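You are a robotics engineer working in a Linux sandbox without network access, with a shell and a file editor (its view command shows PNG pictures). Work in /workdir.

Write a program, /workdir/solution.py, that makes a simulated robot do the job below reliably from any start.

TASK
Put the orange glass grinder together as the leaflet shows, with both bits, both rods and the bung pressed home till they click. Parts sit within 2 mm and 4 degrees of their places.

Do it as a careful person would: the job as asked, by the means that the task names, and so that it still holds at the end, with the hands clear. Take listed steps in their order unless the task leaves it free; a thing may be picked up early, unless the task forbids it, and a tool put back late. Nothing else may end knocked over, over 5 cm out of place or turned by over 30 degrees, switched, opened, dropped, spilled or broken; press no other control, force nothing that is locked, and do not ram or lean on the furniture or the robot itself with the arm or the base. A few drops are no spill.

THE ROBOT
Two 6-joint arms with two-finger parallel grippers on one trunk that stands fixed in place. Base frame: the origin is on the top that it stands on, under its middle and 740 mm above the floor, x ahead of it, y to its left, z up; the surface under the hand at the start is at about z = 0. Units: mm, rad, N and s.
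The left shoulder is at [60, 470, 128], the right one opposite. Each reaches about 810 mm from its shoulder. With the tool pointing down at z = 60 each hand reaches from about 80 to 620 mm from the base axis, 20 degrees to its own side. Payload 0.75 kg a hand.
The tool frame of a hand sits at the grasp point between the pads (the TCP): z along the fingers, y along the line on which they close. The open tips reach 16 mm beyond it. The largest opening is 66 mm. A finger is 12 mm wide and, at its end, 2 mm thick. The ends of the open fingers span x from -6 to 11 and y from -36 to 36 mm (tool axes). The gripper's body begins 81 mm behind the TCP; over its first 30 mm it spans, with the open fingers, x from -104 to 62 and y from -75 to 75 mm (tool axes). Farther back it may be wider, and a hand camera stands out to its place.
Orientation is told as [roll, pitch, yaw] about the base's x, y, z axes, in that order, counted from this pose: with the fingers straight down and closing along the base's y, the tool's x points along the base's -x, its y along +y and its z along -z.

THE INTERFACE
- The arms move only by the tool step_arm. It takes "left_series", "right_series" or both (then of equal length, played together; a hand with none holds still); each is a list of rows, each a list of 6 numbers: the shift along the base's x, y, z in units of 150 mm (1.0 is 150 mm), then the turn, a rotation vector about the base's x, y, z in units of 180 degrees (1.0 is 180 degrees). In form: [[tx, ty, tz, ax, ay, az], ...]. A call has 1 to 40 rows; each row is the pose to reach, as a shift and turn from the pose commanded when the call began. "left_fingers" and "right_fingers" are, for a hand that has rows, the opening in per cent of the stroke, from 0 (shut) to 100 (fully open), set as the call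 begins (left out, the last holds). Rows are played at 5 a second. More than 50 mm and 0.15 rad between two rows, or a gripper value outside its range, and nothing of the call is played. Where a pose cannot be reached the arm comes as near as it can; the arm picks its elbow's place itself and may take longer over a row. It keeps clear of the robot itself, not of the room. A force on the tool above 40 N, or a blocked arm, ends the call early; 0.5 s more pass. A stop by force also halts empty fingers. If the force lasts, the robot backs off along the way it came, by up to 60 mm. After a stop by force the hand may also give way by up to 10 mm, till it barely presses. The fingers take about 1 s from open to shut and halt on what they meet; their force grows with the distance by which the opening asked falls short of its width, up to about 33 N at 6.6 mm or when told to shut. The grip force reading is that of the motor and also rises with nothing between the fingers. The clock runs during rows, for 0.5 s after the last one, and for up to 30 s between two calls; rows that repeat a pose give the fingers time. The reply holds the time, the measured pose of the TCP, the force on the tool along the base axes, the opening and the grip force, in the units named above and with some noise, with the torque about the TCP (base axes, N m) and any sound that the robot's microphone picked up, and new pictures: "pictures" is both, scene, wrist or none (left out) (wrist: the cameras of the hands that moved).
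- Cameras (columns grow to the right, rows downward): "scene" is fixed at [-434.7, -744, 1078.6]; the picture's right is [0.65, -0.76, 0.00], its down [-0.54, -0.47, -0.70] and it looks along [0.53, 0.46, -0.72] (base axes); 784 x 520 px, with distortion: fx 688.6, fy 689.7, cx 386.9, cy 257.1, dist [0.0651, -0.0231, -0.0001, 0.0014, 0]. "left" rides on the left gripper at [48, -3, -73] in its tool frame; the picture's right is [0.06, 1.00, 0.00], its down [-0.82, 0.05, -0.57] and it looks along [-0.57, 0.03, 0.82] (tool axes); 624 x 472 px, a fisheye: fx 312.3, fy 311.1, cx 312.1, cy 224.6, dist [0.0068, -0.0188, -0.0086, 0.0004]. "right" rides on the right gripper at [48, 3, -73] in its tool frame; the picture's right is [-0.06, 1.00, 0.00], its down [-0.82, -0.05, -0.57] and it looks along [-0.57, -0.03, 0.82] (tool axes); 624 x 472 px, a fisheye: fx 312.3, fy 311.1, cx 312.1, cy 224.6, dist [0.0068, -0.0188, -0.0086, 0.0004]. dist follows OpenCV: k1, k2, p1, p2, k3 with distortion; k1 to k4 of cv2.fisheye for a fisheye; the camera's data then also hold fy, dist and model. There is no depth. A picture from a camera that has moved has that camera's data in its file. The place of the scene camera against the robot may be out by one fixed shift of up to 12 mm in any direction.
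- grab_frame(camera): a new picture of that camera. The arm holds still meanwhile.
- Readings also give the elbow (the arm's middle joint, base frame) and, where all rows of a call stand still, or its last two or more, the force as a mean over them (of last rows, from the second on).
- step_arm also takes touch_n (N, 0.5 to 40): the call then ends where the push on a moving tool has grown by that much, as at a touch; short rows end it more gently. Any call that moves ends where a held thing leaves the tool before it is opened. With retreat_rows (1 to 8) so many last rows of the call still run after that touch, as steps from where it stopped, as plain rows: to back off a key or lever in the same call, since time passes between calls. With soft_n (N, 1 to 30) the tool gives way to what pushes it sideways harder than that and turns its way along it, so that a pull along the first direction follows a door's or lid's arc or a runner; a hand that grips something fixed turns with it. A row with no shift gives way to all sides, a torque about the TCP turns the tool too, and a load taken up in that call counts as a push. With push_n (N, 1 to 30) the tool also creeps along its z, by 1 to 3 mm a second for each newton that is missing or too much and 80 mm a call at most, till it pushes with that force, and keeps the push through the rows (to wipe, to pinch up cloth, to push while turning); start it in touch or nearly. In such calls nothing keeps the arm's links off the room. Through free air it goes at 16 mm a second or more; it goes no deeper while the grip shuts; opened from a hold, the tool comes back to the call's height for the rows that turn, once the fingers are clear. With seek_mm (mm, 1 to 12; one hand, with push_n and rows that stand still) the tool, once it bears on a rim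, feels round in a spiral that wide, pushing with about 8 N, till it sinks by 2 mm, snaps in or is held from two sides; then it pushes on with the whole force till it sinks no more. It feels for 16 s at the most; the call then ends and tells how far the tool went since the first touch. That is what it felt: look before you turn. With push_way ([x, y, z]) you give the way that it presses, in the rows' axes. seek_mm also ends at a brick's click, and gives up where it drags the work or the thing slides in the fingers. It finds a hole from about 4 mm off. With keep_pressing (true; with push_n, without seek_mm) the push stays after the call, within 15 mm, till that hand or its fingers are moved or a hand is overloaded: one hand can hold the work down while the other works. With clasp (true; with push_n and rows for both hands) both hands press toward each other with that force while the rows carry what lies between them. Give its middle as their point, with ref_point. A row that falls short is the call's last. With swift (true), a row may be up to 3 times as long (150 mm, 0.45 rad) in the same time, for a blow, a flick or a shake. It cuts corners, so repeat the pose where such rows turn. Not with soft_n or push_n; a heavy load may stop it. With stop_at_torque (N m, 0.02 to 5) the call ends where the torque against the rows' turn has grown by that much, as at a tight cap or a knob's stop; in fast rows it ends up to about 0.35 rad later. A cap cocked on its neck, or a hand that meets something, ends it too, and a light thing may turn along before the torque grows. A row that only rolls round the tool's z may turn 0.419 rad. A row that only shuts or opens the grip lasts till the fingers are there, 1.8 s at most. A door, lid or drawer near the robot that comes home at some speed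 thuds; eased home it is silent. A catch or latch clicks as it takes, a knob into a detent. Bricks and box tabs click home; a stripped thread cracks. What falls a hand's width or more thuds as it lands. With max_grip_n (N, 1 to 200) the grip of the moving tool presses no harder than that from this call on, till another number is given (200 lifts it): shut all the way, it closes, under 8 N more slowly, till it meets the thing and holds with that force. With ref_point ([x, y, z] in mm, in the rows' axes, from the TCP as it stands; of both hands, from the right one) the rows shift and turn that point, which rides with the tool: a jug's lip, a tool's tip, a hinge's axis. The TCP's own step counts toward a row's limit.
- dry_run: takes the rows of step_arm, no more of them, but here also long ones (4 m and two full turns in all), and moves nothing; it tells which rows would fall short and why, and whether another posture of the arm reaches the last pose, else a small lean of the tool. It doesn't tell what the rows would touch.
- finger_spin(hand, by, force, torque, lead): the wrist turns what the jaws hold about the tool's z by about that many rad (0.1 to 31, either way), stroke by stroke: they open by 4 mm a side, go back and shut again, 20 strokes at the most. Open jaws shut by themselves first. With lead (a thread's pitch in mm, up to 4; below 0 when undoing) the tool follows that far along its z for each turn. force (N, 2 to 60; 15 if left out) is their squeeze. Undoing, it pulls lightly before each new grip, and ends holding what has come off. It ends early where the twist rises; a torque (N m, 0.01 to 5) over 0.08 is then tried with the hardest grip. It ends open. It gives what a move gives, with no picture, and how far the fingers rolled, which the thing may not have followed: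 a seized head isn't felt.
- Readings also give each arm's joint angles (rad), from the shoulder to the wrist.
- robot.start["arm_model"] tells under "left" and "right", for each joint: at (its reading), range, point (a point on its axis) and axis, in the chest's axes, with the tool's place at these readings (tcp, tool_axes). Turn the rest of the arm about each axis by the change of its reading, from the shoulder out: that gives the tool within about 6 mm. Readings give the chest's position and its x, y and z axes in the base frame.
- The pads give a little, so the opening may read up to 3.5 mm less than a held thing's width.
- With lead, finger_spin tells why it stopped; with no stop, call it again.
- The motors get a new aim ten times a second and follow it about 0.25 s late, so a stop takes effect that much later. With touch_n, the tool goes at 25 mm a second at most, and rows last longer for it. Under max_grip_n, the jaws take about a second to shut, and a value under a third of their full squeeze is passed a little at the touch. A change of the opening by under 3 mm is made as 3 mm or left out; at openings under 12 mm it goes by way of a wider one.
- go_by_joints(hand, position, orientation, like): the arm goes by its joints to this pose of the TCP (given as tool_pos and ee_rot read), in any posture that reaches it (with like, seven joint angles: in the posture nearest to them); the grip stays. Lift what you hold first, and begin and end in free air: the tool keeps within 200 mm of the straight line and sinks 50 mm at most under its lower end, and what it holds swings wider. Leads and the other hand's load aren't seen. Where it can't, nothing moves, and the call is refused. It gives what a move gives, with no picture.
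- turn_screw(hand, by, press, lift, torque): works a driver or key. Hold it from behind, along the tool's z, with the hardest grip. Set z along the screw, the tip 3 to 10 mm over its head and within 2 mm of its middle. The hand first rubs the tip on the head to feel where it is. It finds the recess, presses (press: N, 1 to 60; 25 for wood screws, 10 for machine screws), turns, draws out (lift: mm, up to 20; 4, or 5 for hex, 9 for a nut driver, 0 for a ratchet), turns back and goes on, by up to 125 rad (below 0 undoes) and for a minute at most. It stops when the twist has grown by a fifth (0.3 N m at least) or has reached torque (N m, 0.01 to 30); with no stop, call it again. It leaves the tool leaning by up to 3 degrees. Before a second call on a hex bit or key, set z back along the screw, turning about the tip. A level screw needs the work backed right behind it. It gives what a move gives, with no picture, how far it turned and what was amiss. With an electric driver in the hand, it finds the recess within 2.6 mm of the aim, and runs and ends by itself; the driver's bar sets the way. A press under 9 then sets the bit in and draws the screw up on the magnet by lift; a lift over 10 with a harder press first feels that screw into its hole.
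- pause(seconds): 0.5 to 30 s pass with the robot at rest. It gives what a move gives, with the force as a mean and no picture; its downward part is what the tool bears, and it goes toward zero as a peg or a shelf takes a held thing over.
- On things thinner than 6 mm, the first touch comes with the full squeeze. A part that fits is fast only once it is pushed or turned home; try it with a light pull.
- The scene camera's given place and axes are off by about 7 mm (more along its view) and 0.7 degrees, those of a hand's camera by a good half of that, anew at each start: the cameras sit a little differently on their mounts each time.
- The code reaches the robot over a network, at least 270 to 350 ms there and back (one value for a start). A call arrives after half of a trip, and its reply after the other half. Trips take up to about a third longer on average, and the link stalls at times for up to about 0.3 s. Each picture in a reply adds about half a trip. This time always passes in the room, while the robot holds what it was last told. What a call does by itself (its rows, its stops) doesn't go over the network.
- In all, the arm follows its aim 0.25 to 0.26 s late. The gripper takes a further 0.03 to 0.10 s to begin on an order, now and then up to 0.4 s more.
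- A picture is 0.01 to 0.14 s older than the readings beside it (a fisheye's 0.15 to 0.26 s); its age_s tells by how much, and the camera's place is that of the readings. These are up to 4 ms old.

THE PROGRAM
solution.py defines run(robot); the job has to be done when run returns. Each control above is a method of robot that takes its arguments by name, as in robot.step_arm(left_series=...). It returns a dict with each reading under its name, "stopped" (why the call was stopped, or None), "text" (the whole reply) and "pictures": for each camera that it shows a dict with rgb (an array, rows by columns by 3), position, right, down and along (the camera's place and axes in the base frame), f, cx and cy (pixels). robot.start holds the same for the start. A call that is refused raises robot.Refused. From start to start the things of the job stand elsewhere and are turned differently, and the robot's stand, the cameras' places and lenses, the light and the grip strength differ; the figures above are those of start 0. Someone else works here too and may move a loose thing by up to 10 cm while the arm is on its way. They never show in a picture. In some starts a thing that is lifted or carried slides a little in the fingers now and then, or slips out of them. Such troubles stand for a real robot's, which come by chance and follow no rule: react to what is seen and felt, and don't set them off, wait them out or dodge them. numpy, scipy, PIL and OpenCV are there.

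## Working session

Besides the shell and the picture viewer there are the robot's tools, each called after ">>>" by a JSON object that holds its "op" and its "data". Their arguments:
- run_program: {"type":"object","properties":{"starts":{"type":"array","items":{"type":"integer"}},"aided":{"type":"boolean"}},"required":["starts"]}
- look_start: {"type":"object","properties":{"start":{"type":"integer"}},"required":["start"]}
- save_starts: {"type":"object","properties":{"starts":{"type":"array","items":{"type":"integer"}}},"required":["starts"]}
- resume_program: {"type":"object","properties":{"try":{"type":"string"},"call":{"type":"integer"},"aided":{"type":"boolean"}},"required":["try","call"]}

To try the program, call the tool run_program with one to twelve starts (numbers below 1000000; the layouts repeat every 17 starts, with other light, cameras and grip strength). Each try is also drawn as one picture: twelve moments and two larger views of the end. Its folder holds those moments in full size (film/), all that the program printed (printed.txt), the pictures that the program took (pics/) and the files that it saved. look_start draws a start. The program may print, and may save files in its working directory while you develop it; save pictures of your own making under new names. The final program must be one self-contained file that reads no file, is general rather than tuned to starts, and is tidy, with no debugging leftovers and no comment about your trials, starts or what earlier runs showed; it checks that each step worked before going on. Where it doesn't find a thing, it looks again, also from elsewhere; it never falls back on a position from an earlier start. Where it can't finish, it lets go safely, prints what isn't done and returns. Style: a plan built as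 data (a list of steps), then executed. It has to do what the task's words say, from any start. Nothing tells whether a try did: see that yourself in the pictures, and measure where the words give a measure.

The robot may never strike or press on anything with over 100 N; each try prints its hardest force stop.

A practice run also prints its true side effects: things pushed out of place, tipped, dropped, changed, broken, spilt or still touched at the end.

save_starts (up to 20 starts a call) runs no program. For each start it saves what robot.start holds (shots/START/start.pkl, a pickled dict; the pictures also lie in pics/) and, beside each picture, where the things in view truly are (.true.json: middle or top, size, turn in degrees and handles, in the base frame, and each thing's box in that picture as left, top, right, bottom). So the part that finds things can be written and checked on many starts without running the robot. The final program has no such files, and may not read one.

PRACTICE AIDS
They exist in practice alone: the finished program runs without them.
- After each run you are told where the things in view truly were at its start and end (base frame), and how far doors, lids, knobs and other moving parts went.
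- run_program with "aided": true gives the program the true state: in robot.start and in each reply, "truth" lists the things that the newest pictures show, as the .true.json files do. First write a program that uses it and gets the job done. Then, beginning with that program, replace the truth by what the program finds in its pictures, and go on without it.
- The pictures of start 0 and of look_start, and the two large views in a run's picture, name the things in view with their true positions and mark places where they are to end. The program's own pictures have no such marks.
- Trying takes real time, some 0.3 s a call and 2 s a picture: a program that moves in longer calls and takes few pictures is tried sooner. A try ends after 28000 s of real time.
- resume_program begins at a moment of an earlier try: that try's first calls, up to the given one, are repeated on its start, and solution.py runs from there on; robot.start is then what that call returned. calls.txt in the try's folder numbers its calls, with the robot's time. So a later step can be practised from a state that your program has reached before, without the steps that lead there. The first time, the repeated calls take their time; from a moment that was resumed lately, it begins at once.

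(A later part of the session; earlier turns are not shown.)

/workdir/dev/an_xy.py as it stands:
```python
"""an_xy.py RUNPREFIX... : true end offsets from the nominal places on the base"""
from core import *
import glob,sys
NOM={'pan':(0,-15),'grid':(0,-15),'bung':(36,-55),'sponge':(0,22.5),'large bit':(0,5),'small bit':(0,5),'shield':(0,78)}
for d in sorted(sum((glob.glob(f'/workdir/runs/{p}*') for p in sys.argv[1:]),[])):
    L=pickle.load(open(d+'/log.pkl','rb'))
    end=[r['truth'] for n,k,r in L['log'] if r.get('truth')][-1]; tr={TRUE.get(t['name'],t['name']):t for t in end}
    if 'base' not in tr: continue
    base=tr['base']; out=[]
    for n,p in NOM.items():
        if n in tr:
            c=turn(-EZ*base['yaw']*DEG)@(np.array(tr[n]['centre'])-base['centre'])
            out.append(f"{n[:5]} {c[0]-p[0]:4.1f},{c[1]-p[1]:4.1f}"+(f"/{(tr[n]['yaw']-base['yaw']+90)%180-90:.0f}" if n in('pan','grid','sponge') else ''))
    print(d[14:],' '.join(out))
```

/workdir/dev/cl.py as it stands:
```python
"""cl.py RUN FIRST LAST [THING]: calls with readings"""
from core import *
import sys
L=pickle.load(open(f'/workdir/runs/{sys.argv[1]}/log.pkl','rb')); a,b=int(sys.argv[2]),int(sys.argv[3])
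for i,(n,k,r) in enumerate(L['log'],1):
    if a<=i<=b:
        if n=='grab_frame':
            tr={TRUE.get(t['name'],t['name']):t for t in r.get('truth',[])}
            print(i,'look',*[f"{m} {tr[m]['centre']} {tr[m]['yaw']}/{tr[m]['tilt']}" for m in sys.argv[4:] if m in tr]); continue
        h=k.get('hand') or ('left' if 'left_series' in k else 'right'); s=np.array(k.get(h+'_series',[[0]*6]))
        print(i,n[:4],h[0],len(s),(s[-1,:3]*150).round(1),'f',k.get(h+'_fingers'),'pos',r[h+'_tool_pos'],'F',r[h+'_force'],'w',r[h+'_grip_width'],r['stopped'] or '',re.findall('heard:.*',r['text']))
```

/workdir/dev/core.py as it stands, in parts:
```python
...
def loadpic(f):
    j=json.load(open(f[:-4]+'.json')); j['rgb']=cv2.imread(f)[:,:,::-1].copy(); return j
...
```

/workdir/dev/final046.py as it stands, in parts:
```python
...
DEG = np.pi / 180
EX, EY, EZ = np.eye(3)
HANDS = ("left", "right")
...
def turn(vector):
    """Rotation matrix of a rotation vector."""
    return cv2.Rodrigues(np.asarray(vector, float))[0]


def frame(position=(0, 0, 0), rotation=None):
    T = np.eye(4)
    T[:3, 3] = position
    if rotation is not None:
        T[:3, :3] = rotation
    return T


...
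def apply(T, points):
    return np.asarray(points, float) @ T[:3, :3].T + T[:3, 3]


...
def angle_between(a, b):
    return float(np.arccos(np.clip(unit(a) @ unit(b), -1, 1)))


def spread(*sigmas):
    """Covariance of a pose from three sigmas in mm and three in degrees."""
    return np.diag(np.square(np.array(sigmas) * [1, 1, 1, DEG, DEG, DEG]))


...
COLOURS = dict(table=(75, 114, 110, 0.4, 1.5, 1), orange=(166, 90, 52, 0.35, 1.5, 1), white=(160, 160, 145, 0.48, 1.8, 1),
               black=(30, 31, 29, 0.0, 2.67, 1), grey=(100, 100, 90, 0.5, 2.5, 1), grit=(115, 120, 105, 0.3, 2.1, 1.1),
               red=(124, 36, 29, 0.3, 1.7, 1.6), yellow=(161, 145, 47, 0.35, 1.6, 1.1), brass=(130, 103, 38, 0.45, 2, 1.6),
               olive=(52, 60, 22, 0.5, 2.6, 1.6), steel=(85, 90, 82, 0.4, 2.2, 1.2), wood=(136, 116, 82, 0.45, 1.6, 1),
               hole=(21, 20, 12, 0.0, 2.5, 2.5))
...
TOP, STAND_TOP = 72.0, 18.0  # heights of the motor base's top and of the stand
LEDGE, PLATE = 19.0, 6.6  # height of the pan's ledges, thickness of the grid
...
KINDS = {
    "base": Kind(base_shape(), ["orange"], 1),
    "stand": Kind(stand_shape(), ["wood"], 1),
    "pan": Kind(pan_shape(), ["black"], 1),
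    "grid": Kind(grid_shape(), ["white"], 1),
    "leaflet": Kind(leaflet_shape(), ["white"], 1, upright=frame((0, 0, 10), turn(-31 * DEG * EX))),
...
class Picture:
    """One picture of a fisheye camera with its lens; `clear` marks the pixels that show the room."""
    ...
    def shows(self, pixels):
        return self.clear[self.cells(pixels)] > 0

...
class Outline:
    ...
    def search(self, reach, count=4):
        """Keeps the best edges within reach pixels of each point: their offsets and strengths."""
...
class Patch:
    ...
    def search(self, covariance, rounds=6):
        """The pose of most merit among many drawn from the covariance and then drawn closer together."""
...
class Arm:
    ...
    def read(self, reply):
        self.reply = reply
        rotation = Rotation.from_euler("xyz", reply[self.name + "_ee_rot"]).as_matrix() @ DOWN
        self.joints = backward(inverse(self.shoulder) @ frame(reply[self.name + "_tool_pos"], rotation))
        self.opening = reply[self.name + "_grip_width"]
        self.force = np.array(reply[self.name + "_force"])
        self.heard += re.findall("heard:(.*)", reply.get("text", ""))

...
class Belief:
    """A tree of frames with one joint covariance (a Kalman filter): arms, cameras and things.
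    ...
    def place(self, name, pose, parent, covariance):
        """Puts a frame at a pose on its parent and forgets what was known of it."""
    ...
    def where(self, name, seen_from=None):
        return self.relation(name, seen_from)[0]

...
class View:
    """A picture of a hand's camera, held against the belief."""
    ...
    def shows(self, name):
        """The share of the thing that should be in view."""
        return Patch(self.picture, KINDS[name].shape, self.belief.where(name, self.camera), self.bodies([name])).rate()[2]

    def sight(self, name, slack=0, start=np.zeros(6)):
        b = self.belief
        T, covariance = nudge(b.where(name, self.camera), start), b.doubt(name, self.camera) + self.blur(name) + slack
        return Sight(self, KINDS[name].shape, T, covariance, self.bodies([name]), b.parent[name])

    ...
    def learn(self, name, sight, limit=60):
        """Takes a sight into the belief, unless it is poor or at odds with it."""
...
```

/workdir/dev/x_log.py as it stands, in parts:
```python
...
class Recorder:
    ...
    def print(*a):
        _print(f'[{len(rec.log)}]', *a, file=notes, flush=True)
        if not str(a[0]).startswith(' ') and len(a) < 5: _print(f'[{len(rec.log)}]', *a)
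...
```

```bash
cd /workdir/dev; cat p20_picture.py
```

```text
# ------------------------------------------------------------------ pictures

class Picture:
    """One picture of a fisheye camera with its lens; `clear` marks the pixels that show the room."""

    def __init__(self, data, gain=1.0):
        self.rgb, self.maps = (np.asarray(data["rgb"]) * np.float32(gain)).astype(np.float32), {}
        self.focal, self.centre = np.array([data["f"], data["fy"]]), np.array([data["cx"], data["cy"]])
        self.dist, self.up = data["dist"], np.array([data[axis][2] for axis in ("right", "down", "along")])
        v, u = np.indices(self.rgb.shape[:2])
        in_lens = np.hypot(u - self.centre[0], v - self.centre[1]) < 0.98 * self.focal[0]
        self.clear = np.pad(in_lens[3:-3, 3:-3], 3).astype(np.uint8)

    def bend(self, t):
        k, s = self.dist, t * t
        return t * (1 + s * (k[0] + s * (k[1] + s * (k[2] + s * k[3]))))

    def project(self, P):
        r = np.maximum(np.hypot(P[..., 0], P[..., 1]), 1e-9)
        return P[..., :2] * (self.bend(np.minimum(np.arctan2(r, P[..., 2]), 1.5)) / r)[..., None] * self.focal + self.centre

    def rays(self, pixels):
        m = (np.asarray(pixels, float) - self.centre) / self.focal
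        r = np.maximum(np.linalg.norm(m, axis=-1, keepdims=True), 1e-9)
        t = np.minimum(r, 1.4)
        for _ in range(6):
            t = np.minimum(t + r - self.bend(t), 1.5)
        return np.concatenate([m / r * np.sin(t), np.cos(t)], -1)

    def lit(self, colours, normals):
        """The colours that faces with these normals show: brass looks olive unless it faces up."""
        return np.where((colours == NAMES.index("olive")) & (normals @ self.up > 0.6), NAMES.index("brass"), colours)

    def cells(self, pixels):
        return tuple(np.clip(pixels[..., 1 - k] + 0.5, 0, self.clear.shape[k] - 1).astype(int) for k in (0, 1))

    def shows(self, pixels):
        return self.clear[self.cells(pixels)] > 0

    def likeness(self, colour):
        """How much each pixel looks like that colour, from 0 to 1."""
        if colour not in self.maps:
            *rgb, darkest, lightest, play = COLOURS[colour]
            seen = cv2.GaussianBlur(self.rgb, (3, 3), 0.7)
            level = np.clip(seen @ np.ones(3, np.float32) / sum(rgb), darkest, lightest)
            miss = np.log((seen + DARK) / (level[..., None] * np.float32(rgb) + DARK))
            redder, yellower = 1 / 0.15 / play, 1 / 0.2 / play
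            weigh = np.float32([[redder, 0, 2], [-redder, yellower, 2], [0, -yellower, 2]])
            miss = np.square(miss @ weigh) @ np.ones(3, np.float32)
            self.maps[colour] = 1 / (1 + miss ** 2)
        return self.maps[colour]

    def colours(self, pixels):
        pixels = pixels.astype(np.float32)
        return cv2.remap(self.rgb, pixels[..., 0], pixels[..., 1], cv2.INTER_CUBIC, borderMode=cv2.BORDER_REPLICATE)


class Outline:
    """The edges of a body that a picture should show, and the edges found near them.

    Steel may show with any contrast, and hardly at all where it mirrors the table that it lies on.
    Away from the bare table, a crease or any shiny face may show with any contrast; in a hand,
    either side of an edge may lie in shadow.
    """

    WEIGH = np.eye(3) - 0.4 / 3

    def __init__(self, picture, shape, T, others, parent):
        self.picture = picture
        points, tangents, inward, trust = shape.samples(inverse(T)[:3, 3])
        P = apply(T, points)
        pixels = picture.project(P)
        along = (picture.project(P + 0.1 * tangents @ T[:3, :3].T) - pixels) / 0.1
        normals = unit(along) @ np.array([[0, 1], [-1, 0]])
        index = np.flatnonzero((trust > 0) & picture.shows(pixels))
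        bodies = [(shape, T)] + others
        depth = cast_all(bodies, unit(P[index]), 0.2)[0]
        index = index[depth > np.linalg.norm(P[index], axis=1) - 0.3]
        sides = []
        for sign in (-1, 1):
            t, normal, colour = cast_all(bodies, picture.rays(pixels[index] + sign * 1.3 * normals[index]))
            shade = np.where(np.isinf(t), 0, np.log(0.6 + 0.4 * np.clip(normal @ picture.up, -0.3, 1)))
            sides.append((np.minimum(t, 1e4), TONES[picture.lit(colour, normal)] + shade[:, None], colour))
        change = sides[1][1] - sides[0][1]
        into = picture.project(P[index] + inward[index] @ T[:3, :3].T) - pixels[index]
        into = np.sum(into * normals[index], 1)
        printed = np.any(inward[index] != 0, axis=1)
        change[printed] = np.outer(np.sign(into[printed]), TONES[NAMES.index("grey")] - TONES[NAMES.index("white")])
        change = change @ self.WEIGH
        size = np.linalg.norm(change, axis=1)
        apart = np.abs(sides[1][0] - sides[0][0]) > 0.03 * sides[0][0]
        keep = np.where(printed, np.abs(into) > 0.6, (size > 0.08) | apart)
        self.index = index = index[keep]
        self.points, self.normals, self.pixels = points[index], normals[index], pixels[index]
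        shadows = np.outer(~printed, (0, -0.35, 0.35) if parent in HANDS else (0,))
        self.ways = unit(change[:, None] + shadows[..., None])[keep] * (size[keep] > 0.08)[:, None, None]
        self.size = size[keep]
        shiny = np.isin([sides[0][2], sides[1][2]], [NAMES.index(c) for c in (SHINY if parent else ["steel"])]).any(0)
        unsure = shiny | (sides[0][2] == sides[1][2]) & ~printed & (parent is not None)
        self.least = np.where((unsure | (size <= 0.08))[keep], 0.6, 0.25)[:, None]
        length = np.linalg.norm(along[index], axis=1) * min(shape.pitch, 3.0)
        mirrored = (shiny & (np.minimum(sides[0][2], sides[1][2]) == NAMES.index("table")))[keep] & (parent is None)
        self.weight = trust[index] * np.minimum(1, length / 4) * np.clip(self.size / 0.4, 0.3, 1)
        self.weight[mirrored] *= 0.4
        self.slopes = self.derivative(T)

    def derivative(self, T):
        """Pixels that each point moves across its edge for a nudge of the body."""
        P = apply(T, self.points)
        moves = [self.picture.project(P + 0.05 * T[:3, k]) - self.picture.project(P - 0.05 * T[:3, k]) for k in range(3)]
        shift = np.stack([np.sum(m * self.normals, 1) for m in moves], 1) / 0.1
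        return np.c_[shift, np.cross(self.points, shift)]

    def search(self, reach, count=4):
        """Keeps the best edges within reach pixels of each point: their offsets and strengths."""
        steps = np.arange(-np.ceil(reach) - 3, np.ceil(reach) + 3.1, 0.5)
        spots = self.pixels[:, None] + steps[:, None] * self.normals[:, None]
        along = (self.normals @ np.array([[0, -1], [1, 0]]))[:, None]
        profile = sum(self.picture.colours(spots + k * along) for k in (-1.1, 0, 1.1)) / 3
        slope = gaussian_filter1d(profile, 1.3, axis=1, order=1) * 2
        level = np.maximum(gaussian_filter1d(profile, 4, axis=1), 0) + DARK
        relative = (slope / level) @ self.WEIGH
        signed = np.einsum("nsc,nkc->nsk", relative, self.ways).max(2)
        whole = np.linalg.norm(relative, axis=2)
        strength = np.maximum(signed, 0) / np.maximum(whole, 1e-6)
        strength = self.least + (1 - self.least) * strength ** 2
        strength *= whole ** 2 / (whole ** 2 + (0.025 + 0.04 * self.size[:, None]) ** 2)
        sharp = np.linalg.norm(gaussian_filter1d((np.maximum(profile, 0) / 100) ** 2, 1.3, axis=1, order=1), axis=2)
        a, b, c = sharp[:, :-2], sharp[:, 1:-1], sharp[:, 2:]
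        peak = (b > a) & (b >= c) & self.picture.shows(spots[:, 1:-1]) & (np.abs(steps[1:-1]) <= reach)
        where = steps[1:-1] + 0.25 * (a - c) / np.minimum(a - 2 * b + c, -1e-9)
        strength = strength[:, 1:-1] * peak
        best = np.argsort(-strength, axis=1)[:, :count]
        self.found = np.take_along_axis(where, best, 1)
        self.strength = np.take_along_axis(strength, best, 1)

    def match(self, moved, sigma):
        """For points moved by so many pixels: the gap to the best edge, and how well it agrees."""
        gaps = self.found - moved[..., None]
        merit = self.strength * np.exp(-0.5 * (gaps / sigma) ** 2)
        best = merit.argmax(-1)[..., None]
        return np.take_along_axis(gaps, best, -1)[..., 0], np.take_along_axis(merit, best, -1)[..., 0]


class Fit:
    """A body's pose in the camera, fitted to a picture from a guess with that covariance.

    `info` and `pull` are the normal equations of the picture alone, for a nudge of `pose`;
    `score` is the share of the expected edges that was found, `support` their amount, and
    `merit` that amount less something for those that are missing.
    """

    NOISE = 0.55

    def __init__(self, picture, shape, guess, covariance, others=(), parent=None, slack=None, seed=0):
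        self.pose, self.score, self.support, self.merit = guess, 0.0, 0.0, 0.0
        self.info, self.pull = np.zeros((6, 6)), np.zeros(6)
        prior = np.linalg.inv(covariance)
        for stage, sigma in enumerate((1.6, 1.1, 0.7, 0.6)):
            self.outline = o = Outline(picture, shape, self.pose, list(others), parent)
            if o.weight.sum() < 4:
                return
            d = np.zeros(6)
            if stage == 0:
                if slack:
                    covariance = np.linalg.inv(prior + o.slopes.T @ o.slopes / (len(o.slopes) * slack ** 2) * 3)
                doubt = np.sqrt(np.percentile(np.einsum("ni,ij,nj->n", o.slopes, covariance, o.slopes), 85))
                o.search(np.clip(3 * doubt, 4, 45), 4 if doubt < 4 else 7)
                d = self.explore(o, covariance, doubt, np.random.default_rng(seed))
            else:
                o.search(6 if stage == 1 else 3, 3)
            gone = offset(guess, self.pose)
            for _ in range(6):
                gap, merit = o.match(o.slopes @ d, sigma)
                weighted = o.slopes.T * (o.weight * merit / self.NOISE ** 2)
                self.info, self.pull = weighted @ o.slopes, weighted @ gap
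                step = np.linalg.solve(self.info + prior, self.pull - prior @ (gone + d))
                d, self.pull = d + step, self.pull - self.info @ step
            self.pose = nudge(self.pose, d)
        self.each = o.match(o.slopes @ d, 0.9)[1]  #D
        self.support = float(o.weight @ o.match(o.slopes @ d, 0.9)[1])
        self.score, self.merit = self.support / o.weight.sum(), self.support - 0.3 * o.weight.sum()

    @staticmethod
    def explore(o, covariance, doubt, rng):
        """The best nudge among many drawn from the covariance and then drawn closer together."""
        if doubt < 0.8:
            return np.zeros(6)
        pick = rng.permutation(len(o.weight))[:260]
        slopes, weight = o.slopes[pick], o.weight[pick] / o.weight[pick].sum()
        grid = np.arange(-60, 60.1, 0.5)
        gaps = o.found[pick, None] - grid[:, None]
        root = np.linalg.cholesky(covariance)
        draws = 1.3 * rng.standard_normal((2500 if doubt > 2.5 else 500, 6))
        draws[0] = 0
        sigma, scatter = max(1.5, 0.3 * doubt), 0.5
        for stage in range(7):
            table = np.max(o.strength[pick, None] * np.exp(-0.5 * (gaps / sigma) ** 2), axis=2)
            cells = np.clip(np.rint(draws @ (slopes @ root).T * 2 + 120), 0, 240).astype(int)
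            value = table[np.arange(len(pick)), cells] @ weight - 0.002 * np.sum(draws ** 2, 1)
            best = draws[np.argsort(-value)[:max(4, 40 >> stage // 2)]]
            draws = np.vstack([best, np.repeat(best, 800 // len(best), 0)])
            count = len(draws) - len(best)
            draws[len(best):] += scatter * rng.standard_normal((count, 6)) * rng.random((count, 1))
            sigma, scatter = max(1.1, 0.75 * sigma), 0.7 * scatter
        return root @ best[0]


class Patch:
    """Points on a body with their colours, and points just beside it that should lack these colours."""

    SPOTS = np.sin(np.random.default_rng(0).uniform(-1.9, 1.9, (420, 3)))

    def __init__(self, picture, shape, T, others=()):
        self.picture, self.pose = picture, T
        low, high = shape.bounds
        rim = np.clip(0.05 * max(high - low), 2.5, 12)
        rays = unit(apply(T, (low + high) / 2 + self.SPOTS * ((high - low) / 2 + rim)))
        depth, normal, colour = cast_all([(shape, T)], rays)
        beside, colour = np.isinf(depth), picture.lit(colour, normal)
        depth = np.where(beside, cast_all([(shape, T)], rays, -rim)[0], depth)
        behind, _, backdrop = cast_all(others, rays)
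        self.own = [NAMES[i] for i in np.unique(colour[~beside]) if np.mean(colour[~beside] == i) > 0.12]
        keep = np.isfinite(depth) & (depth < behind + rim * beside)
        keep &= ~beside | ~np.isin(backdrop, [NAMES.index(c) for c in self.own])
        self.share = np.sum(keep & ~beside) / max(1, np.sum(~beside))
        self.points = apply(inverse(T), rays[keep] * depth[keep, None])
        self.colour = np.where(beside, -1, colour)[keep]
        self.colour[(self.points[:, 2] > 130) & beside[keep]] = -2
        self.greyish = np.isin(backdrop[keep], [NAMES.index(c) for c in ("white", "black", "steel", "hole")])

    def judge(self, nudges):
        """For each nudge: its merit, how well the colours agree, and the share of the body in view."""
        R = self.pose[:3, :3] @ Rotation.from_rotvec(nudges[:, 3:]).as_matrix()
        P = self.points @ R.transpose(0, 2, 1) + apply(self.pose, nudges[:, :3])[:, None]
        v, u = self.picture.cells(self.picture.project(P.astype(np.float32)))
        shown, fits = self.picture.clear[v, u], np.zeros(u.shape)
        inside, beside = self.colour >= 0, self.colour == -1
        for i in np.unique(self.colour[inside]):
            fits[:, self.colour == i] = self.picture.likeness(NAMES[i])[v[:, self.colour == i], u[:, self.colour == i]]
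        for colour in self.own:
            telling = beside & ~self.greyish if colour == "grit" else beside
            fits[:, telling] = np.maximum(fits[:, telling], self.picture.likeness(colour)[v[:, telling], u[:, telling]])
        good, bad = (fits * shown) @ inside, (fits * shown) @ beside
        merit = (good - 0.45 * (shown @ inside.astype(float))) / (1 + inside.sum()) - 0.5 * bad / (1 + beside.sum())
        agreement = good / (1 + shown @ inside.astype(float)) * (1 - bad / (1 + shown @ beside.astype(float)))
        return merit, agreement, self.share * (shown @ inside.astype(float)) / (1 + inside.sum())

    def rate(self):
        return [float(v[0]) for v in self.judge(np.zeros((1, 6)))]

    def search(self, covariance, rounds=6):
        """The pose of most merit among many drawn from the covariance and then drawn closer together."""
        rng, root = np.random.default_rng(0), np.linalg.cholesky(covariance)
        draws, scatter = 1.3 * rng.standard_normal((300, 6)), 0.6
        draws[0] = 0
        for _ in range(rounds):
            value = self.judge(draws @ root.T)[0] - 0.002 * np.sum(draws ** 2, 1)
            best = draws[np.argsort(-value)[:6]]
            strays = scatter * rng.standard_normal((108, 6)) * rng.random((108, 1))
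            draws = np.vstack([best, np.repeat(best, 18, 0) + strays])
            scatter *= 0.65
        return nudge(self.pose, root @ best[0])
```

```bash
cd /workdir/dev; export OMP_NUM_THREADS=1; python sv.py 042_start213 336 346 2.4 crop | tail -2; python cl.py 042_start213 336 347 sponge | cut -c1-150
```

```text
336 r stand 0.67 1.00 s54 x1 | base 0.75 0.88 s87 x1 | grid 0.88 0.89 s264 x0 | sponge 0.69 0.92 s41 x0 |
346 r stand 0.70 0.96 s54 x1 | base 0.69 0.85 s89 x0 | grid 0.86 0.88 s257 x1 | sponge 0.60 0.78 s29 x3 |
336 look sponge [364.0, -47.0, 118.0] -83.0/1
337 step r 2 [ 0.3  0.5 -6.6] f None pos [358.5, -47.9, 133.3] F [4.1, 4.2, 2.5] w 25.5  []
338 step r 2 [ 0.1  0.2 -5.4] f None pos [358.8, -47.7, 131.1] F [3.9, 6.1, 3.4] w 25.5  []
339 step r 2 [-0.1 -0.1 -4.8] f None pos [358.4, -48.1, 126.2] F [4.1, 6.3, 2.9] w 25.5  []
340 step r 2 [ 0.2  0.  -3.6] f None pos [358.6, -47.6, 124.1] F [0.0, -0.2, 0.8] w 25.5  []
341 step r 2 [ 0.  -0.4 -3.1] f None pos [358.2, -48.1, 120.8] F [2.6, 4.3, 3.1] w 25.5  []
342 step r 2 [ 0.4 -0.1 -2.5] f None pos [358.4, -47.9, 120.7] F [0.1, 1.0, 2.4] w 25.5  []
343 step r 2 [ 0.2 -0.3 -2.5] f None pos [358.9, -47.5, 120.0] F [4.8, 6.4, 8.6] w 25.5  []
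344 step r 2 [-0.2 -0.6 -2.6] f None pos [359.2, -47.2, 119.5] F [5.2, 8.5, 12.3] w 25.7  []
345 go_b r 1 [0 0 0] f None pos [358.7, -48.0, 119.8] F [-3.4, -6.4, -3.7] w 25.7  []
346 look sponge [364.0, -47.0, 99.0] -83.0/0
347 step r 11 [-3.2 -3.  63.5] f None pos [358.2, -49.2, 172.3] F [0.1, 0.0, -5.2] w 25.7  []
```

View /workdir/tmp/a.png

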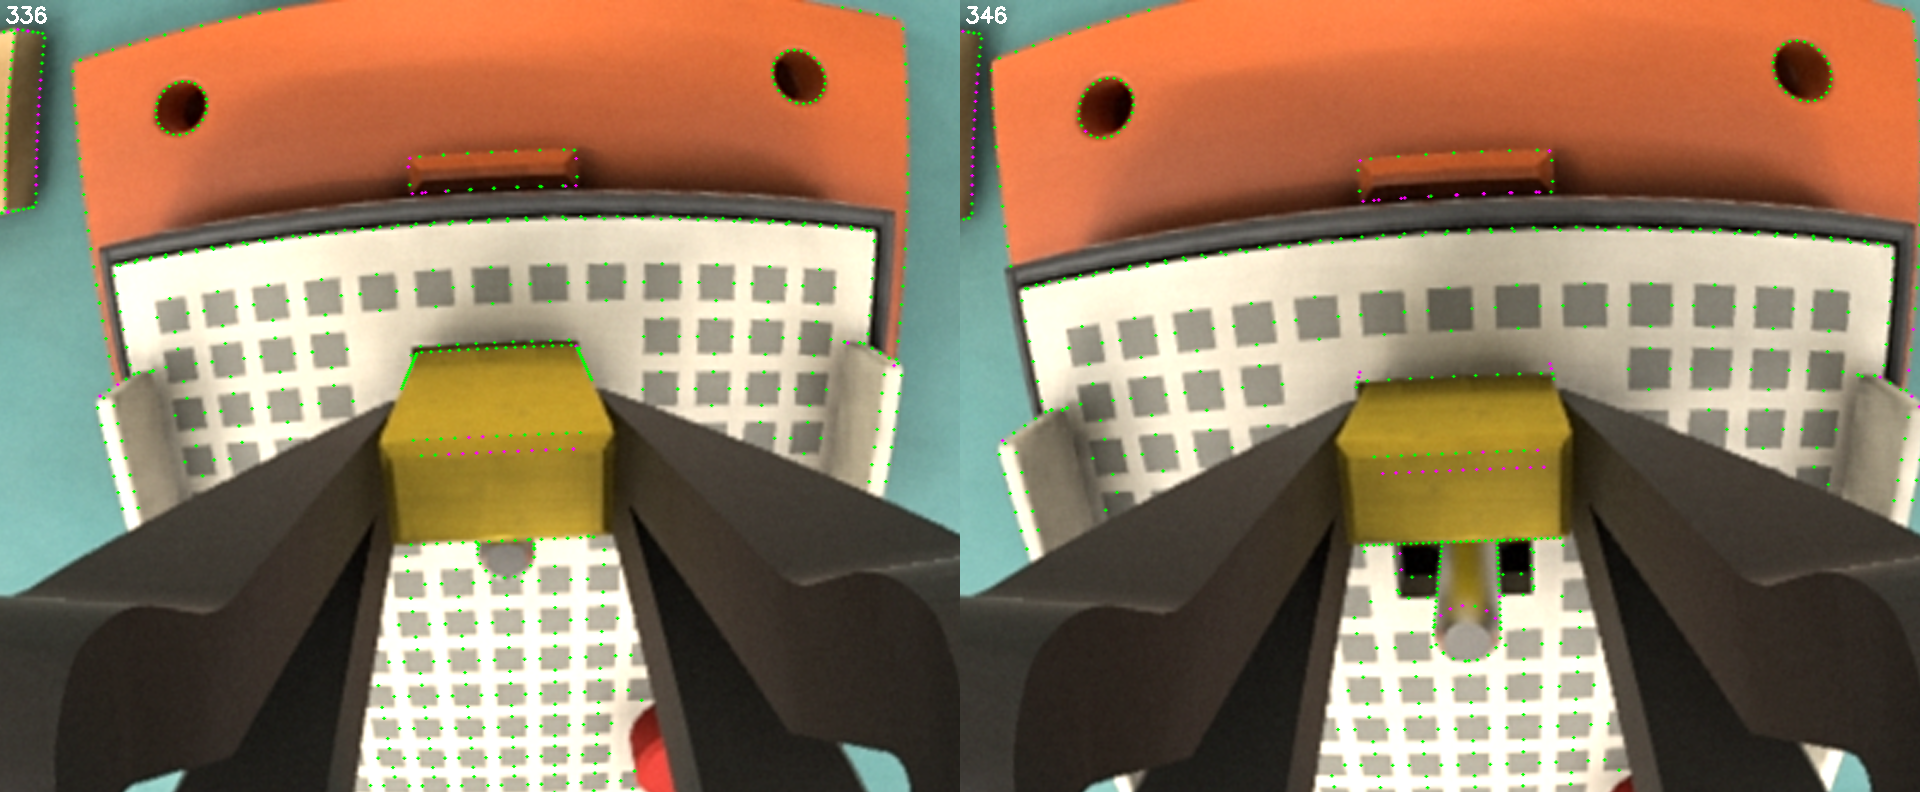

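```bash
cd /workdir/dev; export OMP_NUM_THREADS=1; cat core.py | head -30; cat ../runs/046_start310/pics/$(ls ../runs/046_start310/pics | grep json | tail -1); ls ../runs/046_start310/pics | grep png | tail -40 | tr '\n' ' '; tail -3 ../runs/046_start310/calls.txt
```

```text
import glob,json,pickle,os
_d=os.path.dirname(os.path.abspath(__file__))
for _f in sorted(glob.glob(_d+'/p[0-9][0-9]_*.py')): exec(compile(open(_f).read(),_f,'exec'))
from scipy.optimize import least_squares
np.set_printoptions(precision=2,suppress=True,linewidth=200)
R0=np.diag([-1.,1,-1])
def loadpic(f):
    j=json.load(open(f[:-4]+'.json')); j['rgb']=cv2.imread(f)[:,:,::-1].copy(); return j
def toolT(r,h): return frame(r[h+'_tool_pos'],Rotation.from_euler('xyz',r[h+'_ee_rot']).as_matrix()@R0)
def grid_(ims,n):
    ims=list(ims)
    while len(ims)%n: ims.append(ims[0]*0)
    return np.vstack([np.hstack(ims[i:i+n]) for i in range(0,len(ims),n)])
def draw(pic,fits,sc=2,alpha=1.4):
    im=cv2.resize(cv2.convertScaleAbs(pic.rgb[:,:,::-1],alpha=alpha),None,fx=sc,fy=sc,interpolation=cv2.INTER_CUBIC)
    for f in fits:
        if not hasattr(f,'each'): continue
        px=pic.project(apply(f.pose,f.outline.points))
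        for p,m in zip(px,f.each):
            q=(p+.5)*sc-.5
            cv2.circle(im,(int(q[0]*8),int(q[1]*8)),8,(0,255,0) if m>.3 else (255,0,255),-1,cv2.LINE_AA,3)
    return im
def gn(res,v,iters=3,h=1e-4,c=2.0):
    v=np.array(v,float)
    for _ in range(iters):
        r=res(v); J=np.array([(res(v+h*e)-r)/h for e in np.eye(len(v))]).T
        for k in range(3):
            rr=r if k==0 else r+J@d
            w=1/(1+(rr/c)**2) if c else np.ones(len(r))
            H=(J.T*w)@J; d=-np.linalg.solve(H,J.T@(w*r))
{"position": [390.0, -37.2, 330.2], "right": [-0.997, -0.078, 0.0032], "down": [-0.0781, 0.9947, -0.0657], "along": [0.0019, -0.0657, -0.9979], "f": 312.3, "cx": 312.1, "cy": 224.6, "fy": 311.1, "dist": [0.0068, -0.0188, -0.0086, 0.0004], "model": "fisheye", "age_s": 0.244}690_left.png 692_left.png 696_left.png 698_left.png 700_left.png 702_left.png 704_left.png 712_left.png 717_left.png 719_left.png 721_left.png 728_left.png 732_left.png 734_left.png 735_left.png 737_left.png 739_left.png 742_left.png 752_left.png 757_left.png 759_left.png 761_left.png 763_left.png 765_left.png 767_left.png 771_left.png 773_left.png 775_left.png 777_left.png 779_left.png 786_left.png 792_left.png 794_left.png 796_left.png 798_left.png 800_left.png 808_left.png 814_left.png 827_left.png 830_left.png 773 1322.0 s step_arm
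774 1322.3 s grab_frame
775 1328.6 s step_arm
```

```bash
cd /workdir/dev; export OMP_NUM_THREADS=1; cat > an_meas.py <<'E'
"""an_meas.py RUN START...: the end places measured in the try's last pictures"""
from core import *
import sys,ast
D=eval(re.search(r'D=(\{.*?\]\})',open(sys.argv[1]).read(),re.S)[1]); run=sys.argv[2]
NOM={'pan':(0,-15,TOP),'grid':(0,-15,TOP+LEDGE),'bung':(36,-55,TOP+LEDGE+PLATE-7),'sponge':(0,22.5,TOP+3.6),'large bit':(0,5,TOP+22),'small bit':(0,5,TOP+44.6)}
for s in map(int,sys.argv[3:]):
    fs=sorted(glob.glob(f'/workdir/runs/{run}_start{s}/pics/*_[lr]*.png'),key=lambda f:int(os.path.basename(f).split('_')[0])); gain={}
    for h in HANDS:
        rgb=np.vstack([loadpic(f)['rgb'].reshape(-1,3)[::7] for f in [f for f in fs if h in os.path.basename(f)][:5]]).astype(float)
        gain[h]=COLOURS['table'][:3]/np.median(rgb[(rgb[:,1]>1.2*rgb[:,0]+3)&(rgb[:,2]>1.15*rgb[:,0])],0)
    b=Belief([]); x,y,a=D[s][0]; b.place('base',frame((x,y,0),turn(EZ*a*DEG)),None,spread(.01,.01,.01,.01,.01,.01))
    for n,p in NOM.items(): b.place(n,frame(p),'base',spread(1.2,1.2,.7,*([.3,.3] if n in('pan','grid') else [3,3]),1.5))
    cnt=collections.Counter()
    for f in fs[-64:]:
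        d=loadpic(f); h='left' if 'left' in os.path.basename(f) else 'right'; pic=Picture(d,gain[h]); pic.clear[400:]=0
        C=frame(d['position'],Rotation.from_matrix(np.array([d['right'],d['down'],d['along']]).T).as_matrix())
        b.place('x camera',C,None,spread(5,5,5,2.5,2.5,2.5)); v=View(b,'x',pic)
        if v.shows('grid')<.5 or np.linalg.norm(b.where('base','x camera')[:3,3])>330: continue
        sb=v.sight('base')
        if not(sb.good and sb.score>.45 and v.learn('base',sb)): continue
        sg=v.sight('grid')
        if not(sg.score>.6 and v.learn('grid',sg,25)): continue
        cnt['grid']+=1
        for n in ('pan','sponge','bung','large bit','small bit'):
            if v.shows(n)>.1:
                t=v.sight(n)
                if t.score>.5 and v.learn(n,t,20): cnt[n]+=1
    out=[]
    for n,p in NOM.items():
        T=b.where(n,'base'); e=apply(T,KINDS[n].middle)-KINDS[n].middle-p
        out.append(f"{n[:5]}({cnt[n]}) {e[0]:.1f},{e[1]:.1f},{e[2]:.1f}/{angle_between(T[:3,2],EZ)/DEG:.1f}")
    print(s,' '.join(out),flush=True)
E
(python an_meas.py an_final.py 046 300 301 302 303 304 305 > ../tmp/m1.txt 2>&1 &  python an_meas.py an_final.py 046 310 306 307 308 309 311 > ../tmp/m2.txt 2>&1; wait); cat ../tmp/m1.txt ../tmp/m2.txt
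```

```text
300 pan(0) -0.0,-0.0,-0.0/0.0 grid(1) 0.6,0.5,0.4/0.3 bung(0) -0.0,0.0,-0.0/0.0 spong(1) 0.7,-0.0,0.5/0.8 large(1) -0.1,0.6,0.1/5.6 small(1) 0.3,-0.9,0.1/1.7
301 pan(0) 0.0,0.0,-0.0/0.0 grid(0) 0.0,0.0,-0.0/0.0 bung(0) 0.0,0.0,-0.0/0.0 spong(0) 0.0,0.0,-0.0/0.0 large(0) 0.0,0.0,-0.0/0.0 small(0) 0.0,0.0,-0.0/0.0
302 pan(0) 0.0,0.0,0.0/0.0 grid(0) 0.0,0.0,0.0/0.0 bung(0) -0.0,0.0,0.0/0.0 spong(0) 0.0,0.0,0.0/0.0 large(0) 0.0,0.0,0.0/0.0 small(0) 0.0,0.0,-0.0/0.0
303 pan(2) -0.7,0.5,0.4/0.6 grid(4) -1.4,1.3,0.7/0.1 bung(1) -0.1,0.7,-0.2/0.2 spong(4) -0.9,1.6,1.3/1.2 large(4) -0.1,0.1,0.5/0.4 small(3) -0.2,0.4,0.4/1.6
304 pan(0) -0.0,-0.0,-0.0/0.0 grid(0) -0.0,-0.0,-0.0/0.0 bung(0) 0.0,0.0,0.0/0.0 spong(0) 0.0,0.0,-0.0/0.0 large(0) -0.0,0.0,-0.0/0.0 small(0) 0.0,-0.0,-0.0/0.0
305 pan(1) -1.7,-0.3,-1.0/0.4 grid(1) -0.8,-0.6,0.5/0.3 bung(1) -0.5,-0.5,0.1/1.4 spong(1) -0.9,-0.5,0.2/1.3 large(1) 0.2,-0.2,0.1/1.5 small(0) -0.0,0.0,-0.0/0.0
310 pan(1) 0.7,0.3,0.4/0.2 grid(1) 1.0,0.1,0.7/0.0 bung(1) 0.9,0.3,0.6/0.3 spong(1) 1.4,0.8,0.2/1.6 large(1) -0.2,-0.1,0.1/0.1 small(1) -0.0,-0.0,0.1/0.4
306 pan(0) -0.0,0.0,0.0/0.0 grid(3) -0.2,-0.6,0.4/0.6 bung(0) -0.0,0.0,0.0/0.0 spong(3) -0.5,-0.3,0.9/2.0 large(3) 0.1,-0.5,0.3/0.4 small(2) -0.7,-0.2,0.8/1.2
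307 pan(1) 2.3,0.7,-0.3/0.3 grid(1) 0.1,1.0,1.1/0.2 bung(1) 0.3,0.6,0.6/4.8 spong(0) -0.0,0.0,0.0/0.0 large(1) 0.2,-0.1,0.1/1.5 small(0) -0.0,-0.0,0.0/0.0
308 pan(1) 0.4,-0.5,0.8/0.3 grid(1) -0.4,0.4,0.8/0.1 bung(1) -0.4,0.1,0.3/2.0 spong(1) -0.2,0.6,0.5/1.4 large(1) -0.2,1.3,0.1/5.2 small(1) 0.4,0.2,0.1/0.6
309 pan(0) -0.0,-0.0,0.0/0.0 grid(0) -0.0,0.0,0.0/0.0 bung(0) 0.0,-0.0,0.0/0.0 spong(0) -0.0,0.0,0.0/0.0 large(0) -0.0,0.0,0.0/0.0 small(0) -0.0,0.0,-0.0/0.0
311 pan(1) -0.9,0.7,-0.9/0.3 grid(1) -0.1,-0.4,0.8/0.1 bung(1) -0.3,-0.2,0.4/0.7 spong(1) -0.3,0.4,-0.0/1.1 large(1) 0.1,-0.1,-0.1/1.5 small(1) 0.2,0.0,0.2/1.0
```

```bash
cd /workdir/dev; export OMP_NUM_THREADS=1; cat an_grid.py; python an_xy.py 041 042; for d in ../runs/04[12]_*; do echo -n "${d:8} "; grep "off middle" $d/notes.txt | awk '{printf "%s:%s ", $1, $NF}'; grep "off middle" $d/notes.txt | tail -1 | cut -d' ' -f7-; done
```

```text
"""an_grid.py RUNPREFIX: where the grid stands on the base at the start of each step, believed and true"""
from core import *
import glob,sys
for d in sorted(sum((glob.glob(f'/workdir/runs/{p}*') for p in sys.argv[1:]),[])):
    L=pickle.load(open(d+'/log.pkl','rb')); marks=[]
    for l in open(d+'/notes.txt'):
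        m=re.match(r'\[(\d+)\] (\w+(?: bit| rod)?) (left|right) ',l)
        if m: marks.append((int(m[1]),m[2]))
    marks=marks[[n for _,n in marks].index('bung'):]+[(len(L['log']),'end')]
    out=[]
    for c,n in marks:
        vs=[v for v in L['views'] if v['call']<=c and {'base','grid'}<={x['name'] for x in v['notes'] if x['ok']}]
        W=vs[-1]['notes'][-1]['where']; o=offset(W['base']@frame((0,-15,TOP+LEDGE)),W['grid'])
        tr={}
        for e in L['log'][:c]:
            for t in e[2].get('truth') or []: tr[TRUE.get(t['name'])]=t
        t=turn(-EZ*tr['base']['yaw']*DEG)@(np.array(tr['grid']['centre'])-tr['base']['centre'])
        out.append(f"{n[:3]} {o[0]:.1f},{o[1]:.1f}/{o[5]/DEG:.1f}({t[0]:.1f},{t[1]+15:.1f})")
    print(d[23:],' '.join(out))
041_start200 pan  0.7,-0.1/0 grid  1.7,-0.2/0 bung  1.3,-0.5 spong  1.9,-0.6/0 large  0.4,-0.0 small  0.4,-0.0
041_start201 pan  0.5, 0.9/1 grid -0.5, 0.7/1 bung  0.0, 0.4 spong -0.1, 0.8/1 large  0.1, 0.1 small  0.1, 0.1
041_start202 pan  0.0, 0.9/0 grid  1.0, 0.7/0 bung  0.9, 1.3 spong  0.2, 0.7/0 large -0.3, 0.1 small -0.3, 0.1
041_start203 pan -1.0, 0.0/0 grid -1.0, 0.0/0 bung -0.7, 0.4 spong -1.5,-0.3/0 large -0.6, 0.1 small -0.6, 0.1
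041_start204 pan -0.4,-0.1/0 grid -0.4,-0.1/1 bung -0.1, 0.5 spong -1.3,-0.5/1 large -0.5,-0.0 small  0.5, 0.1
041_start205 pan  0.9, 0.3/-1 grid  0.9, 0.3/-1 bung  1.3, 0.1 spong  2.0, 0.8/-1 large -0.1,-0.5 small -0.1,-0.5
041_start206 pan  0.3, 0.0/0 grid  1.2, 1.0/0 bung  1.0, 0.6 spong  0.6, 0.5/0 large -0.1,-0.0 small -0.1,-0.0
041_start207 pan -0.0,-1.1/-1 grid -1.0,-1.2/0 bung -0.9,-1.1 spong -0.6,-1.4/0 large -0.6,-0.0 small -0.6,-0.0
041_start208 pan -0.0, 0.0/-1 grid  1.0, 0.0/-1 bung  0.0, 0.0 spong  1.0,-0.5/-1 large  0.0, 0.0 small  0.0, 0.0
041_start209 pan  0.1,-0.3/0 grid  1.3, 0.5/0 bung  1.4, 0.9 spong  0.5, 0.8/0 large -0.0, 0.1 small -0.0, 0.1
041_start210 pan  0.6,-0.0/0 grid  1.6, 0.1/0 bung  0.9, 0.6 spong  0.7,-0.3/0 large -0.5,-0.0 small -0.5,-0.0
041_start211 pan -1.0, 0.9/-1 grid -1.9,-0.2/-1 bung -2.1, 0.2 spong -0.5,-0.5/-1 large -0.3,-0.0 small -0.3,-0.0
042_start212 pan -1.1, 0.0/0 grid -1.0, 1.0/0 bung -0.2, 0.5 spong -0.9,-0.2/0 large -0.3, 0.1 small -0.3, 0.1
042_start213 pan  0.0,-1.1/0 grid  0.2,-0.1/0 bung -0.5,-0.7 spong  0.7,-0.4/0 large  0.6,-0.0 small  0.6,-0.0
042_start214 pan  0.1, 0.1/0 grid  0.4,-0.8/0 bung  0.3,-0.9 spong  0.7,-1.0/0 large -0.8, 0.0 small -0.8, 0.0
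042_start215 pan  0.5,-0.2/0 grid  0.5,-0.2/0 bung  0.5, 0.3 spong -0.3,-0.6/0 large -0.3, 0.4 small -0.3, 0.4
042_start216 pan -0.7,-0.0/0 grid -0.7,-0.0/0 bung -1.0,-0.4 spong -0.4, 0.5/0 large -0.1,-0.0 small -0.1,-0.0
042_start219 pan  0.1,-0.3/0 grid  1.3, 0.5/0 bung  1.2,-0.1 spong  0.3,-0.1/0 large -0.0, 0.1 small -0.0, 0.1
042_start222 pan -0.5,-0.2/-1 grid -0.1, 0.7/0 bung -0.0,-0.4 spong -0.2, 0.8/0 large -0.1,-0.5 small -0.1,-0.5
042_start224 pan -0.2,-0.1/0 grid -1.1,-0.3/0 bung -1.0,-0.1 spong  0.3,-0.3/-1 large -0.6,-0.0 small -0.5,-1.0
042_start226 pan -0.9,-0.1/0 grid -0.9,-0.1/0 bung -0.8, 0.3 spong -0.5, 1.0/0 large -0.0, 0.1 small  0.2, 1.1
042_start228 pan  0.1,-1.0/-2 grid -140.4,-128.1/15 bung -7.9,-2.2 spong  0.5,-1.4/3 large -0.3,-0.0 small -0.3,-0.0
041_start200 [261]:0.31 [318]:0.33 [ 0.01 -0.31  0.28  0.01  0.03  0.03] 0.33
041_start201 [203]:0.22 [271]:0.93 [-0.75  0.12  0.27 -0.   -0.04  0.3 ] 0.93
041_start202 [372]:1.71 [411]:1.0 [442]:0.14 [494]:0.23 [-0.17  0.11  0.24  0.02 -0.01 -0.05] 0.23
041_start203 [341]:1.59 [374]:0.27 [448]:0.52 [-0.32  0.11  0.22  0.05 -0.   -0.33] 0.52
041_start204 [225]:1.44 [257]:0.29 [313]:0.3 [-0.27 -0.14  0.2   0.1   0.07  0.  ] 0.3
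041_start205 [355]:1.58 [396]:0.45 [444]:1.24 [-0.78  0.78  0.25  0.01  0.09 -0.25] 1.24
041_start206 [229]:1.21 [267]:0.56 [321]:0.85 [ 0.36  0.68  0.23  0.09  0.05 -0.14] 0.85
041_start207 [244]:1.32 [283]:0.28 [331]:0.65 [-0.38 -0.42  0.27  0.05 -0.   -0.14] 0.65
041_start208 [238]:0.83 [267]:0.08 [344]:1.05 [ 0.62  0.22  0.25  0.02 -0.02 -0.7 ] 1.05
041_start209 [275]:0.84 [317]:0.26 [365]:0.91 [0.4  0.75 0.19 0.06 0.03 0.1 ] 0.91
041_start210 [223]:1.08 [260]:1.13 [296]:0.22 [363]:0.6 [0.54 0.06 0.19 0.04 0.05 0.1 ] 0.6
041_start211 [249]:1.13 [282]:0.2 [340]:0.71 [ 0.01 -0.61  0.28 -0.   -0.   -0.18] 0.71
042_start212 [256]:0.54 [317]:1.59 [350]:0.32 [632]:0.5 [ 0.02  0.47  0.28  0.1  -0.01  0.06] 0.5
042_start213 [254]:1.25 [293]:0.32 [570]:1.38 [603]:0.51 [730]:0.49 [-0.36  0.28  0.09 -0.01 -0.03  0.06] 0.49
042_start214 [264]:1.18 [300]:0.24 [390]:0.95 [510]:0.91 [ 0.53 -0.65  0.27  0.01 -0.    0.13] 0.91
042_start215 [241]:1.38 [273]:0.21 [323]:0.31 [542]:0.33 [ 0.29 -0.15  0.25  0.04 -0.    0.01] 0.33
042_start216 [219]:0.72 [275]:0.83 [445]:0.35 [-0.33  0.08  0.26  0.03 -0.03 -0.03] 0.35
042_start219 [223]:1.49 [252]:0.31 [301]:0.65 [459]:1.06 [ 0.87 -0.07  0.28  0.01 -0.02 -0.33] 1.06
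042_start222 [207]:1.22 [244]:0.13 [299]:0.71 [453]:0.69 [ 0.03  0.66  0.24  0.04  0.03 -0.06] 0.69
042_start224 [231]:1.05 [264]:0.63 [311]:0.63 [465]:0.65 [-0.38  0.49  0.21  0.09 -0.02 -0.05] 0.65
042_start226 [244]:1.36 [277]:0.14 [329]:0.25 [482]:0.33 [-0.    0.28  0.32  0.06  0.04  0.09] 0.33
042_start228 [678]:0.0 [732]:0.0 [895]:0.0 [0. 0. 0. 0. 0. 0.] 0.0
```

```bash
cd /workdir/dev; export OMP_NUM_THREADS=1; python an_grid.py 042_start21 042_start222 042_start224 042_start226 041 | sed -E 's/^([0-9]+).* (lar .*)/\1 \2/' | cut -c1-220
```

```text
200 lar 0.0,-0.3/0.0(-0.3,-0.0) sma 0.3,0.2/0.0(1.7,-0.2) fir 1.2,-0.2/-0.1(1.7,-0.2) sec 1.6,-0.2/-0.1(1.7,-0.2) shi 1.5,-0.1/0.0(1.7,-0.2) end 1.6,-0.2/-0.1(1.7,-0.2)
201 lar -0.7,0.1/0.3(-0.3,-0.3) sma -0.2,0.3/0.2(-0.5,0.7) fir -0.9,0.3/0.3(-0.5,0.7) sec -0.4,0.9/0.4(-0.5,0.7) shi -1.0,0.6/0.3(-0.5,0.7) end -0.3,0.7/0.4(-0.5,0.7)
202 lar -0.2,0.1/-0.1(-1.0,1.0) sma -0.0,0.5/0.0(1.0,0.7) fir 1.1,1.1/-0.2(1.0,0.7) sec 1.2,0.6/-0.2(1.0,0.7) shi 0.8,0.7/-0.3(1.0,0.7) shi 0.3,0.6/-0.5(1.0,0.7) end 0.5,0.6/-0.4(1.0,0.7)
203 lar -0.3,0.1/-0.3(-1.0,0.0) sma -0.2,0.0/-0.3(-1.0,0.0) fir -0.8,0.1/0.1(-1.0,0.0) sec -0.7,0.1/0.0(-1.0,0.0) shi -1.2,0.2/0.0(-1.0,0.0) end -0.8,-0.1/0.1(-1.0,0.0)
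204 lar -0.3,-0.1/0.0(-0.4,-0.1) sma -0.4,-0.8/0.2(-0.4,-0.1) fir -0.5,-0.5/0.2(-0.4,-0.1) sec -0.5,-0.4/0.3(-0.4,-0.1) shi -0.4,-0.2/0.1(-0.4,-0.1) end -0.2,-0.7/-0.0(-0.4,-0.1)
205 lar -0.8,0.8/-0.3(-1.4,0.2) sma 0.1,0.7/-0.0(0.9,0.3) fir 1.4,0.9/-0.3(0.9,0.3) sec 1.2,0.6/-0.5(0.9,0.3) shi 1.1,0.9/-0.4(0.9,0.3) shi 1.1,0.9/-0.4(0.9,0.3) end 0.7,0.8/-0.5(0.9,0.3)
206 lar 0.4,0.7/-0.1(-0.7,-0.0) sma 0.2,0.4/-0.1(0.2,1.0) fir 1.0,0.9/0.0(0.2,1.0) sec 1.3,0.7/-0.1(1.2,1.0) shi 1.1,0.9/0.1(1.2,1.0) end 0.9,0.6/-0.2(1.2,1.0)
207 lar -0.4,-0.4/-0.1(-1.0,-1.2) sma -0.4,-0.3/-0.2(-1.0,-1.2) fir -0.4,-0.4/-0.1(-1.0,-1.2) sec -0.5,-0.6/-0.1(-1.0,-1.2) sec -0.6,-0.5/-0.1(-1.0,-1.2) shi -0.3,-0.5/-0.1(-1.0,-1.2) shi -0.5,-0.3/-0.5(-1.0,-1.2) end -0
208 lar 0.6,0.2/-0.7(1.0,0.0) sma 0.1,0.5/-0.6(1.0,0.0) fir 0.5,0.7/-0.7(1.0,0.0) sec 1.0,0.1/-0.7(1.0,0.0) shi 0.7,0.5/-0.7(1.0,0.0) end 1.0,0.0/-0.8(1.0,0.0)
209 lar 0.4,0.8/0.1(0.3,0.7) sma 0.3,0.7/0.2(1.3,0.5) fir 1.1,0.9/0.1(1.3,0.5) sec 1.4,0.6/0.1(1.3,0.5) shi 1.3,0.8/0.3(1.3,0.5) end 1.1,0.8/-0.2(1.3,0.5)
210 lar 0.5,0.1/0.1(0.6,-0.0) sma 0.6,0.2/0.1(1.6,0.1) fir 0.9,0.1/-0.2(1.6,0.1) sec 1.1,0.8/-0.2(1.6,0.1) shi 1.3,0.7/-0.1(1.6,0.1) end 1.7,0.6/-0.6(1.6,0.1)
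211 lar 0.0,-0.6/-0.2(0.3,-0.0) sma -0.3,-0.7/-0.1(-1.7,-0.2) fir -1.1,-0.3/0.0(-1.7,-0.2) sec -1.1,-0.5/-0.1(-1.9,-0.2) shi -0.6,-0.6/0.1(-1.9,-0.2) end -0.9,-0.7/0.1(-1.9,-0.2)
212 lar -0.3,-0.0/-0.1(-0.1,-0.1) sma -0.2,0.3/0.0(-1.0,1.0) fir 0.0,0.5/0.1(-1.0,1.0) sec 0.1,0.5/0.2(-1.0,1.0) shi 0.1,0.6/0.3(-1.0,1.0) end 0.2,0.7/0.5(-1.0,1.0)
213 lar -0.4,0.2/0.1(0.2,-0.1) sma -0.3,0.0/0.1(0.2,-0.1) fir -0.4,0.3/0.1(0.2,-0.1) sec 0.3,0.1/-0.0(0.2,-0.1) shi -0.2,0.4/0.1(0.2,-0.1) end -0.2,0.1/-0.2(0.2,-0.1)
214 lar 0.5,-0.7/0.2(0.4,-0.8) sma 0.3,-0.3/0.1(0.4,-0.8) fir 0.5,-0.6/0.1(0.4,-0.8) sec 0.5,-0.5/-0.1(0.4,-0.8) shi 0.5,-0.8/0.0(0.4,-0.8) end 0.5,-0.6/-0.2(0.4,-0.8)
215 lar 0.3,-0.1/-0.1(0.5,-0.2) sma 0.3,-0.2/0.0(0.1,0.7) fir 0.3,-0.2/0.0(0.1,0.7) sec 0.2,-0.1/-0.1(0.5,-0.2) shi -0.1,0.1/0.1(0.5,-0.2) end 0.1,0.0/0.2(0.5,-0.2)
216 lar -0.6,0.4/-0.2(-0.7,-0.0) sma -0.6,0.1/-0.1(-0.7,-0.0) fir -0.3,0.1/-0.0(-0.7,-0.0) sec -0.8,0.3/-0.1(-0.7,-0.0) sec -0.4,0.6/-0.1(-0.7,-0.0) shi 0.5,1.0/0.1(-0.7,-0.0) end -0.3,0.3/-0.5(-0.7,-0.0)
219 lar -0.5,-0.4/0.1(-0.9,-0.1) sma -0.6,0.0/0.1(1.1,-0.5) fir 0.9,-0.1/-0.3(1.3,0.5) sec 1.2,0.2/-0.2(1.3,0.5) shi 0.7,0.4/-0.3(1.3,0.5) shi 0.5,-0.3/-0.3(1.3,0.5) end 0.7,-0.0/-0.2(1.3,0.5)
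222 lar -0.0,0.7/-0.1(-0.1,0.7) sma 0.1,0.6/0.0(-0.1,0.7) fir 0.0,0.7/-0.1(-0.1,0.7) sec -0.2,0.5/-0.0(-0.1,0.7) shi -0.2,0.2/-0.2(-0.1,0.7) shi -0.2,0.2/-0.2(-0.1,0.7) end -0.9,0.6/-0.3(-0.1,0.7)
224 lar -0.4,0.5/-0.0(-1.3,0.7) sma -0.4,0.3/-0.0(-1.1,-0.3) fir -0.4,0.5/-0.1(-1.1,-0.3) sec -0.3,0.5/-0.0(-1.1,-0.3) shi -0.8,0.4/0.1(-1.1,-0.3) shi -1.3,0.8/-0.1(-1.1,-0.3) end -0.8,0.0/0.1(-1.1,-0.3)
226 lar 0.1,0.2/0.0(-0.9,-0.1) sma -0.2,0.3/0.0(-0.9,-0.1) fir -0.0,0.3/0.1(-0.9,-0.1) sec 0.2,0.0/-0.0(-0.9,-0.1) shi -0.3,0.3/0.1(-0.9,-0.1) end 0.3,0.1/-0.0(-0.9,-0.1)
```

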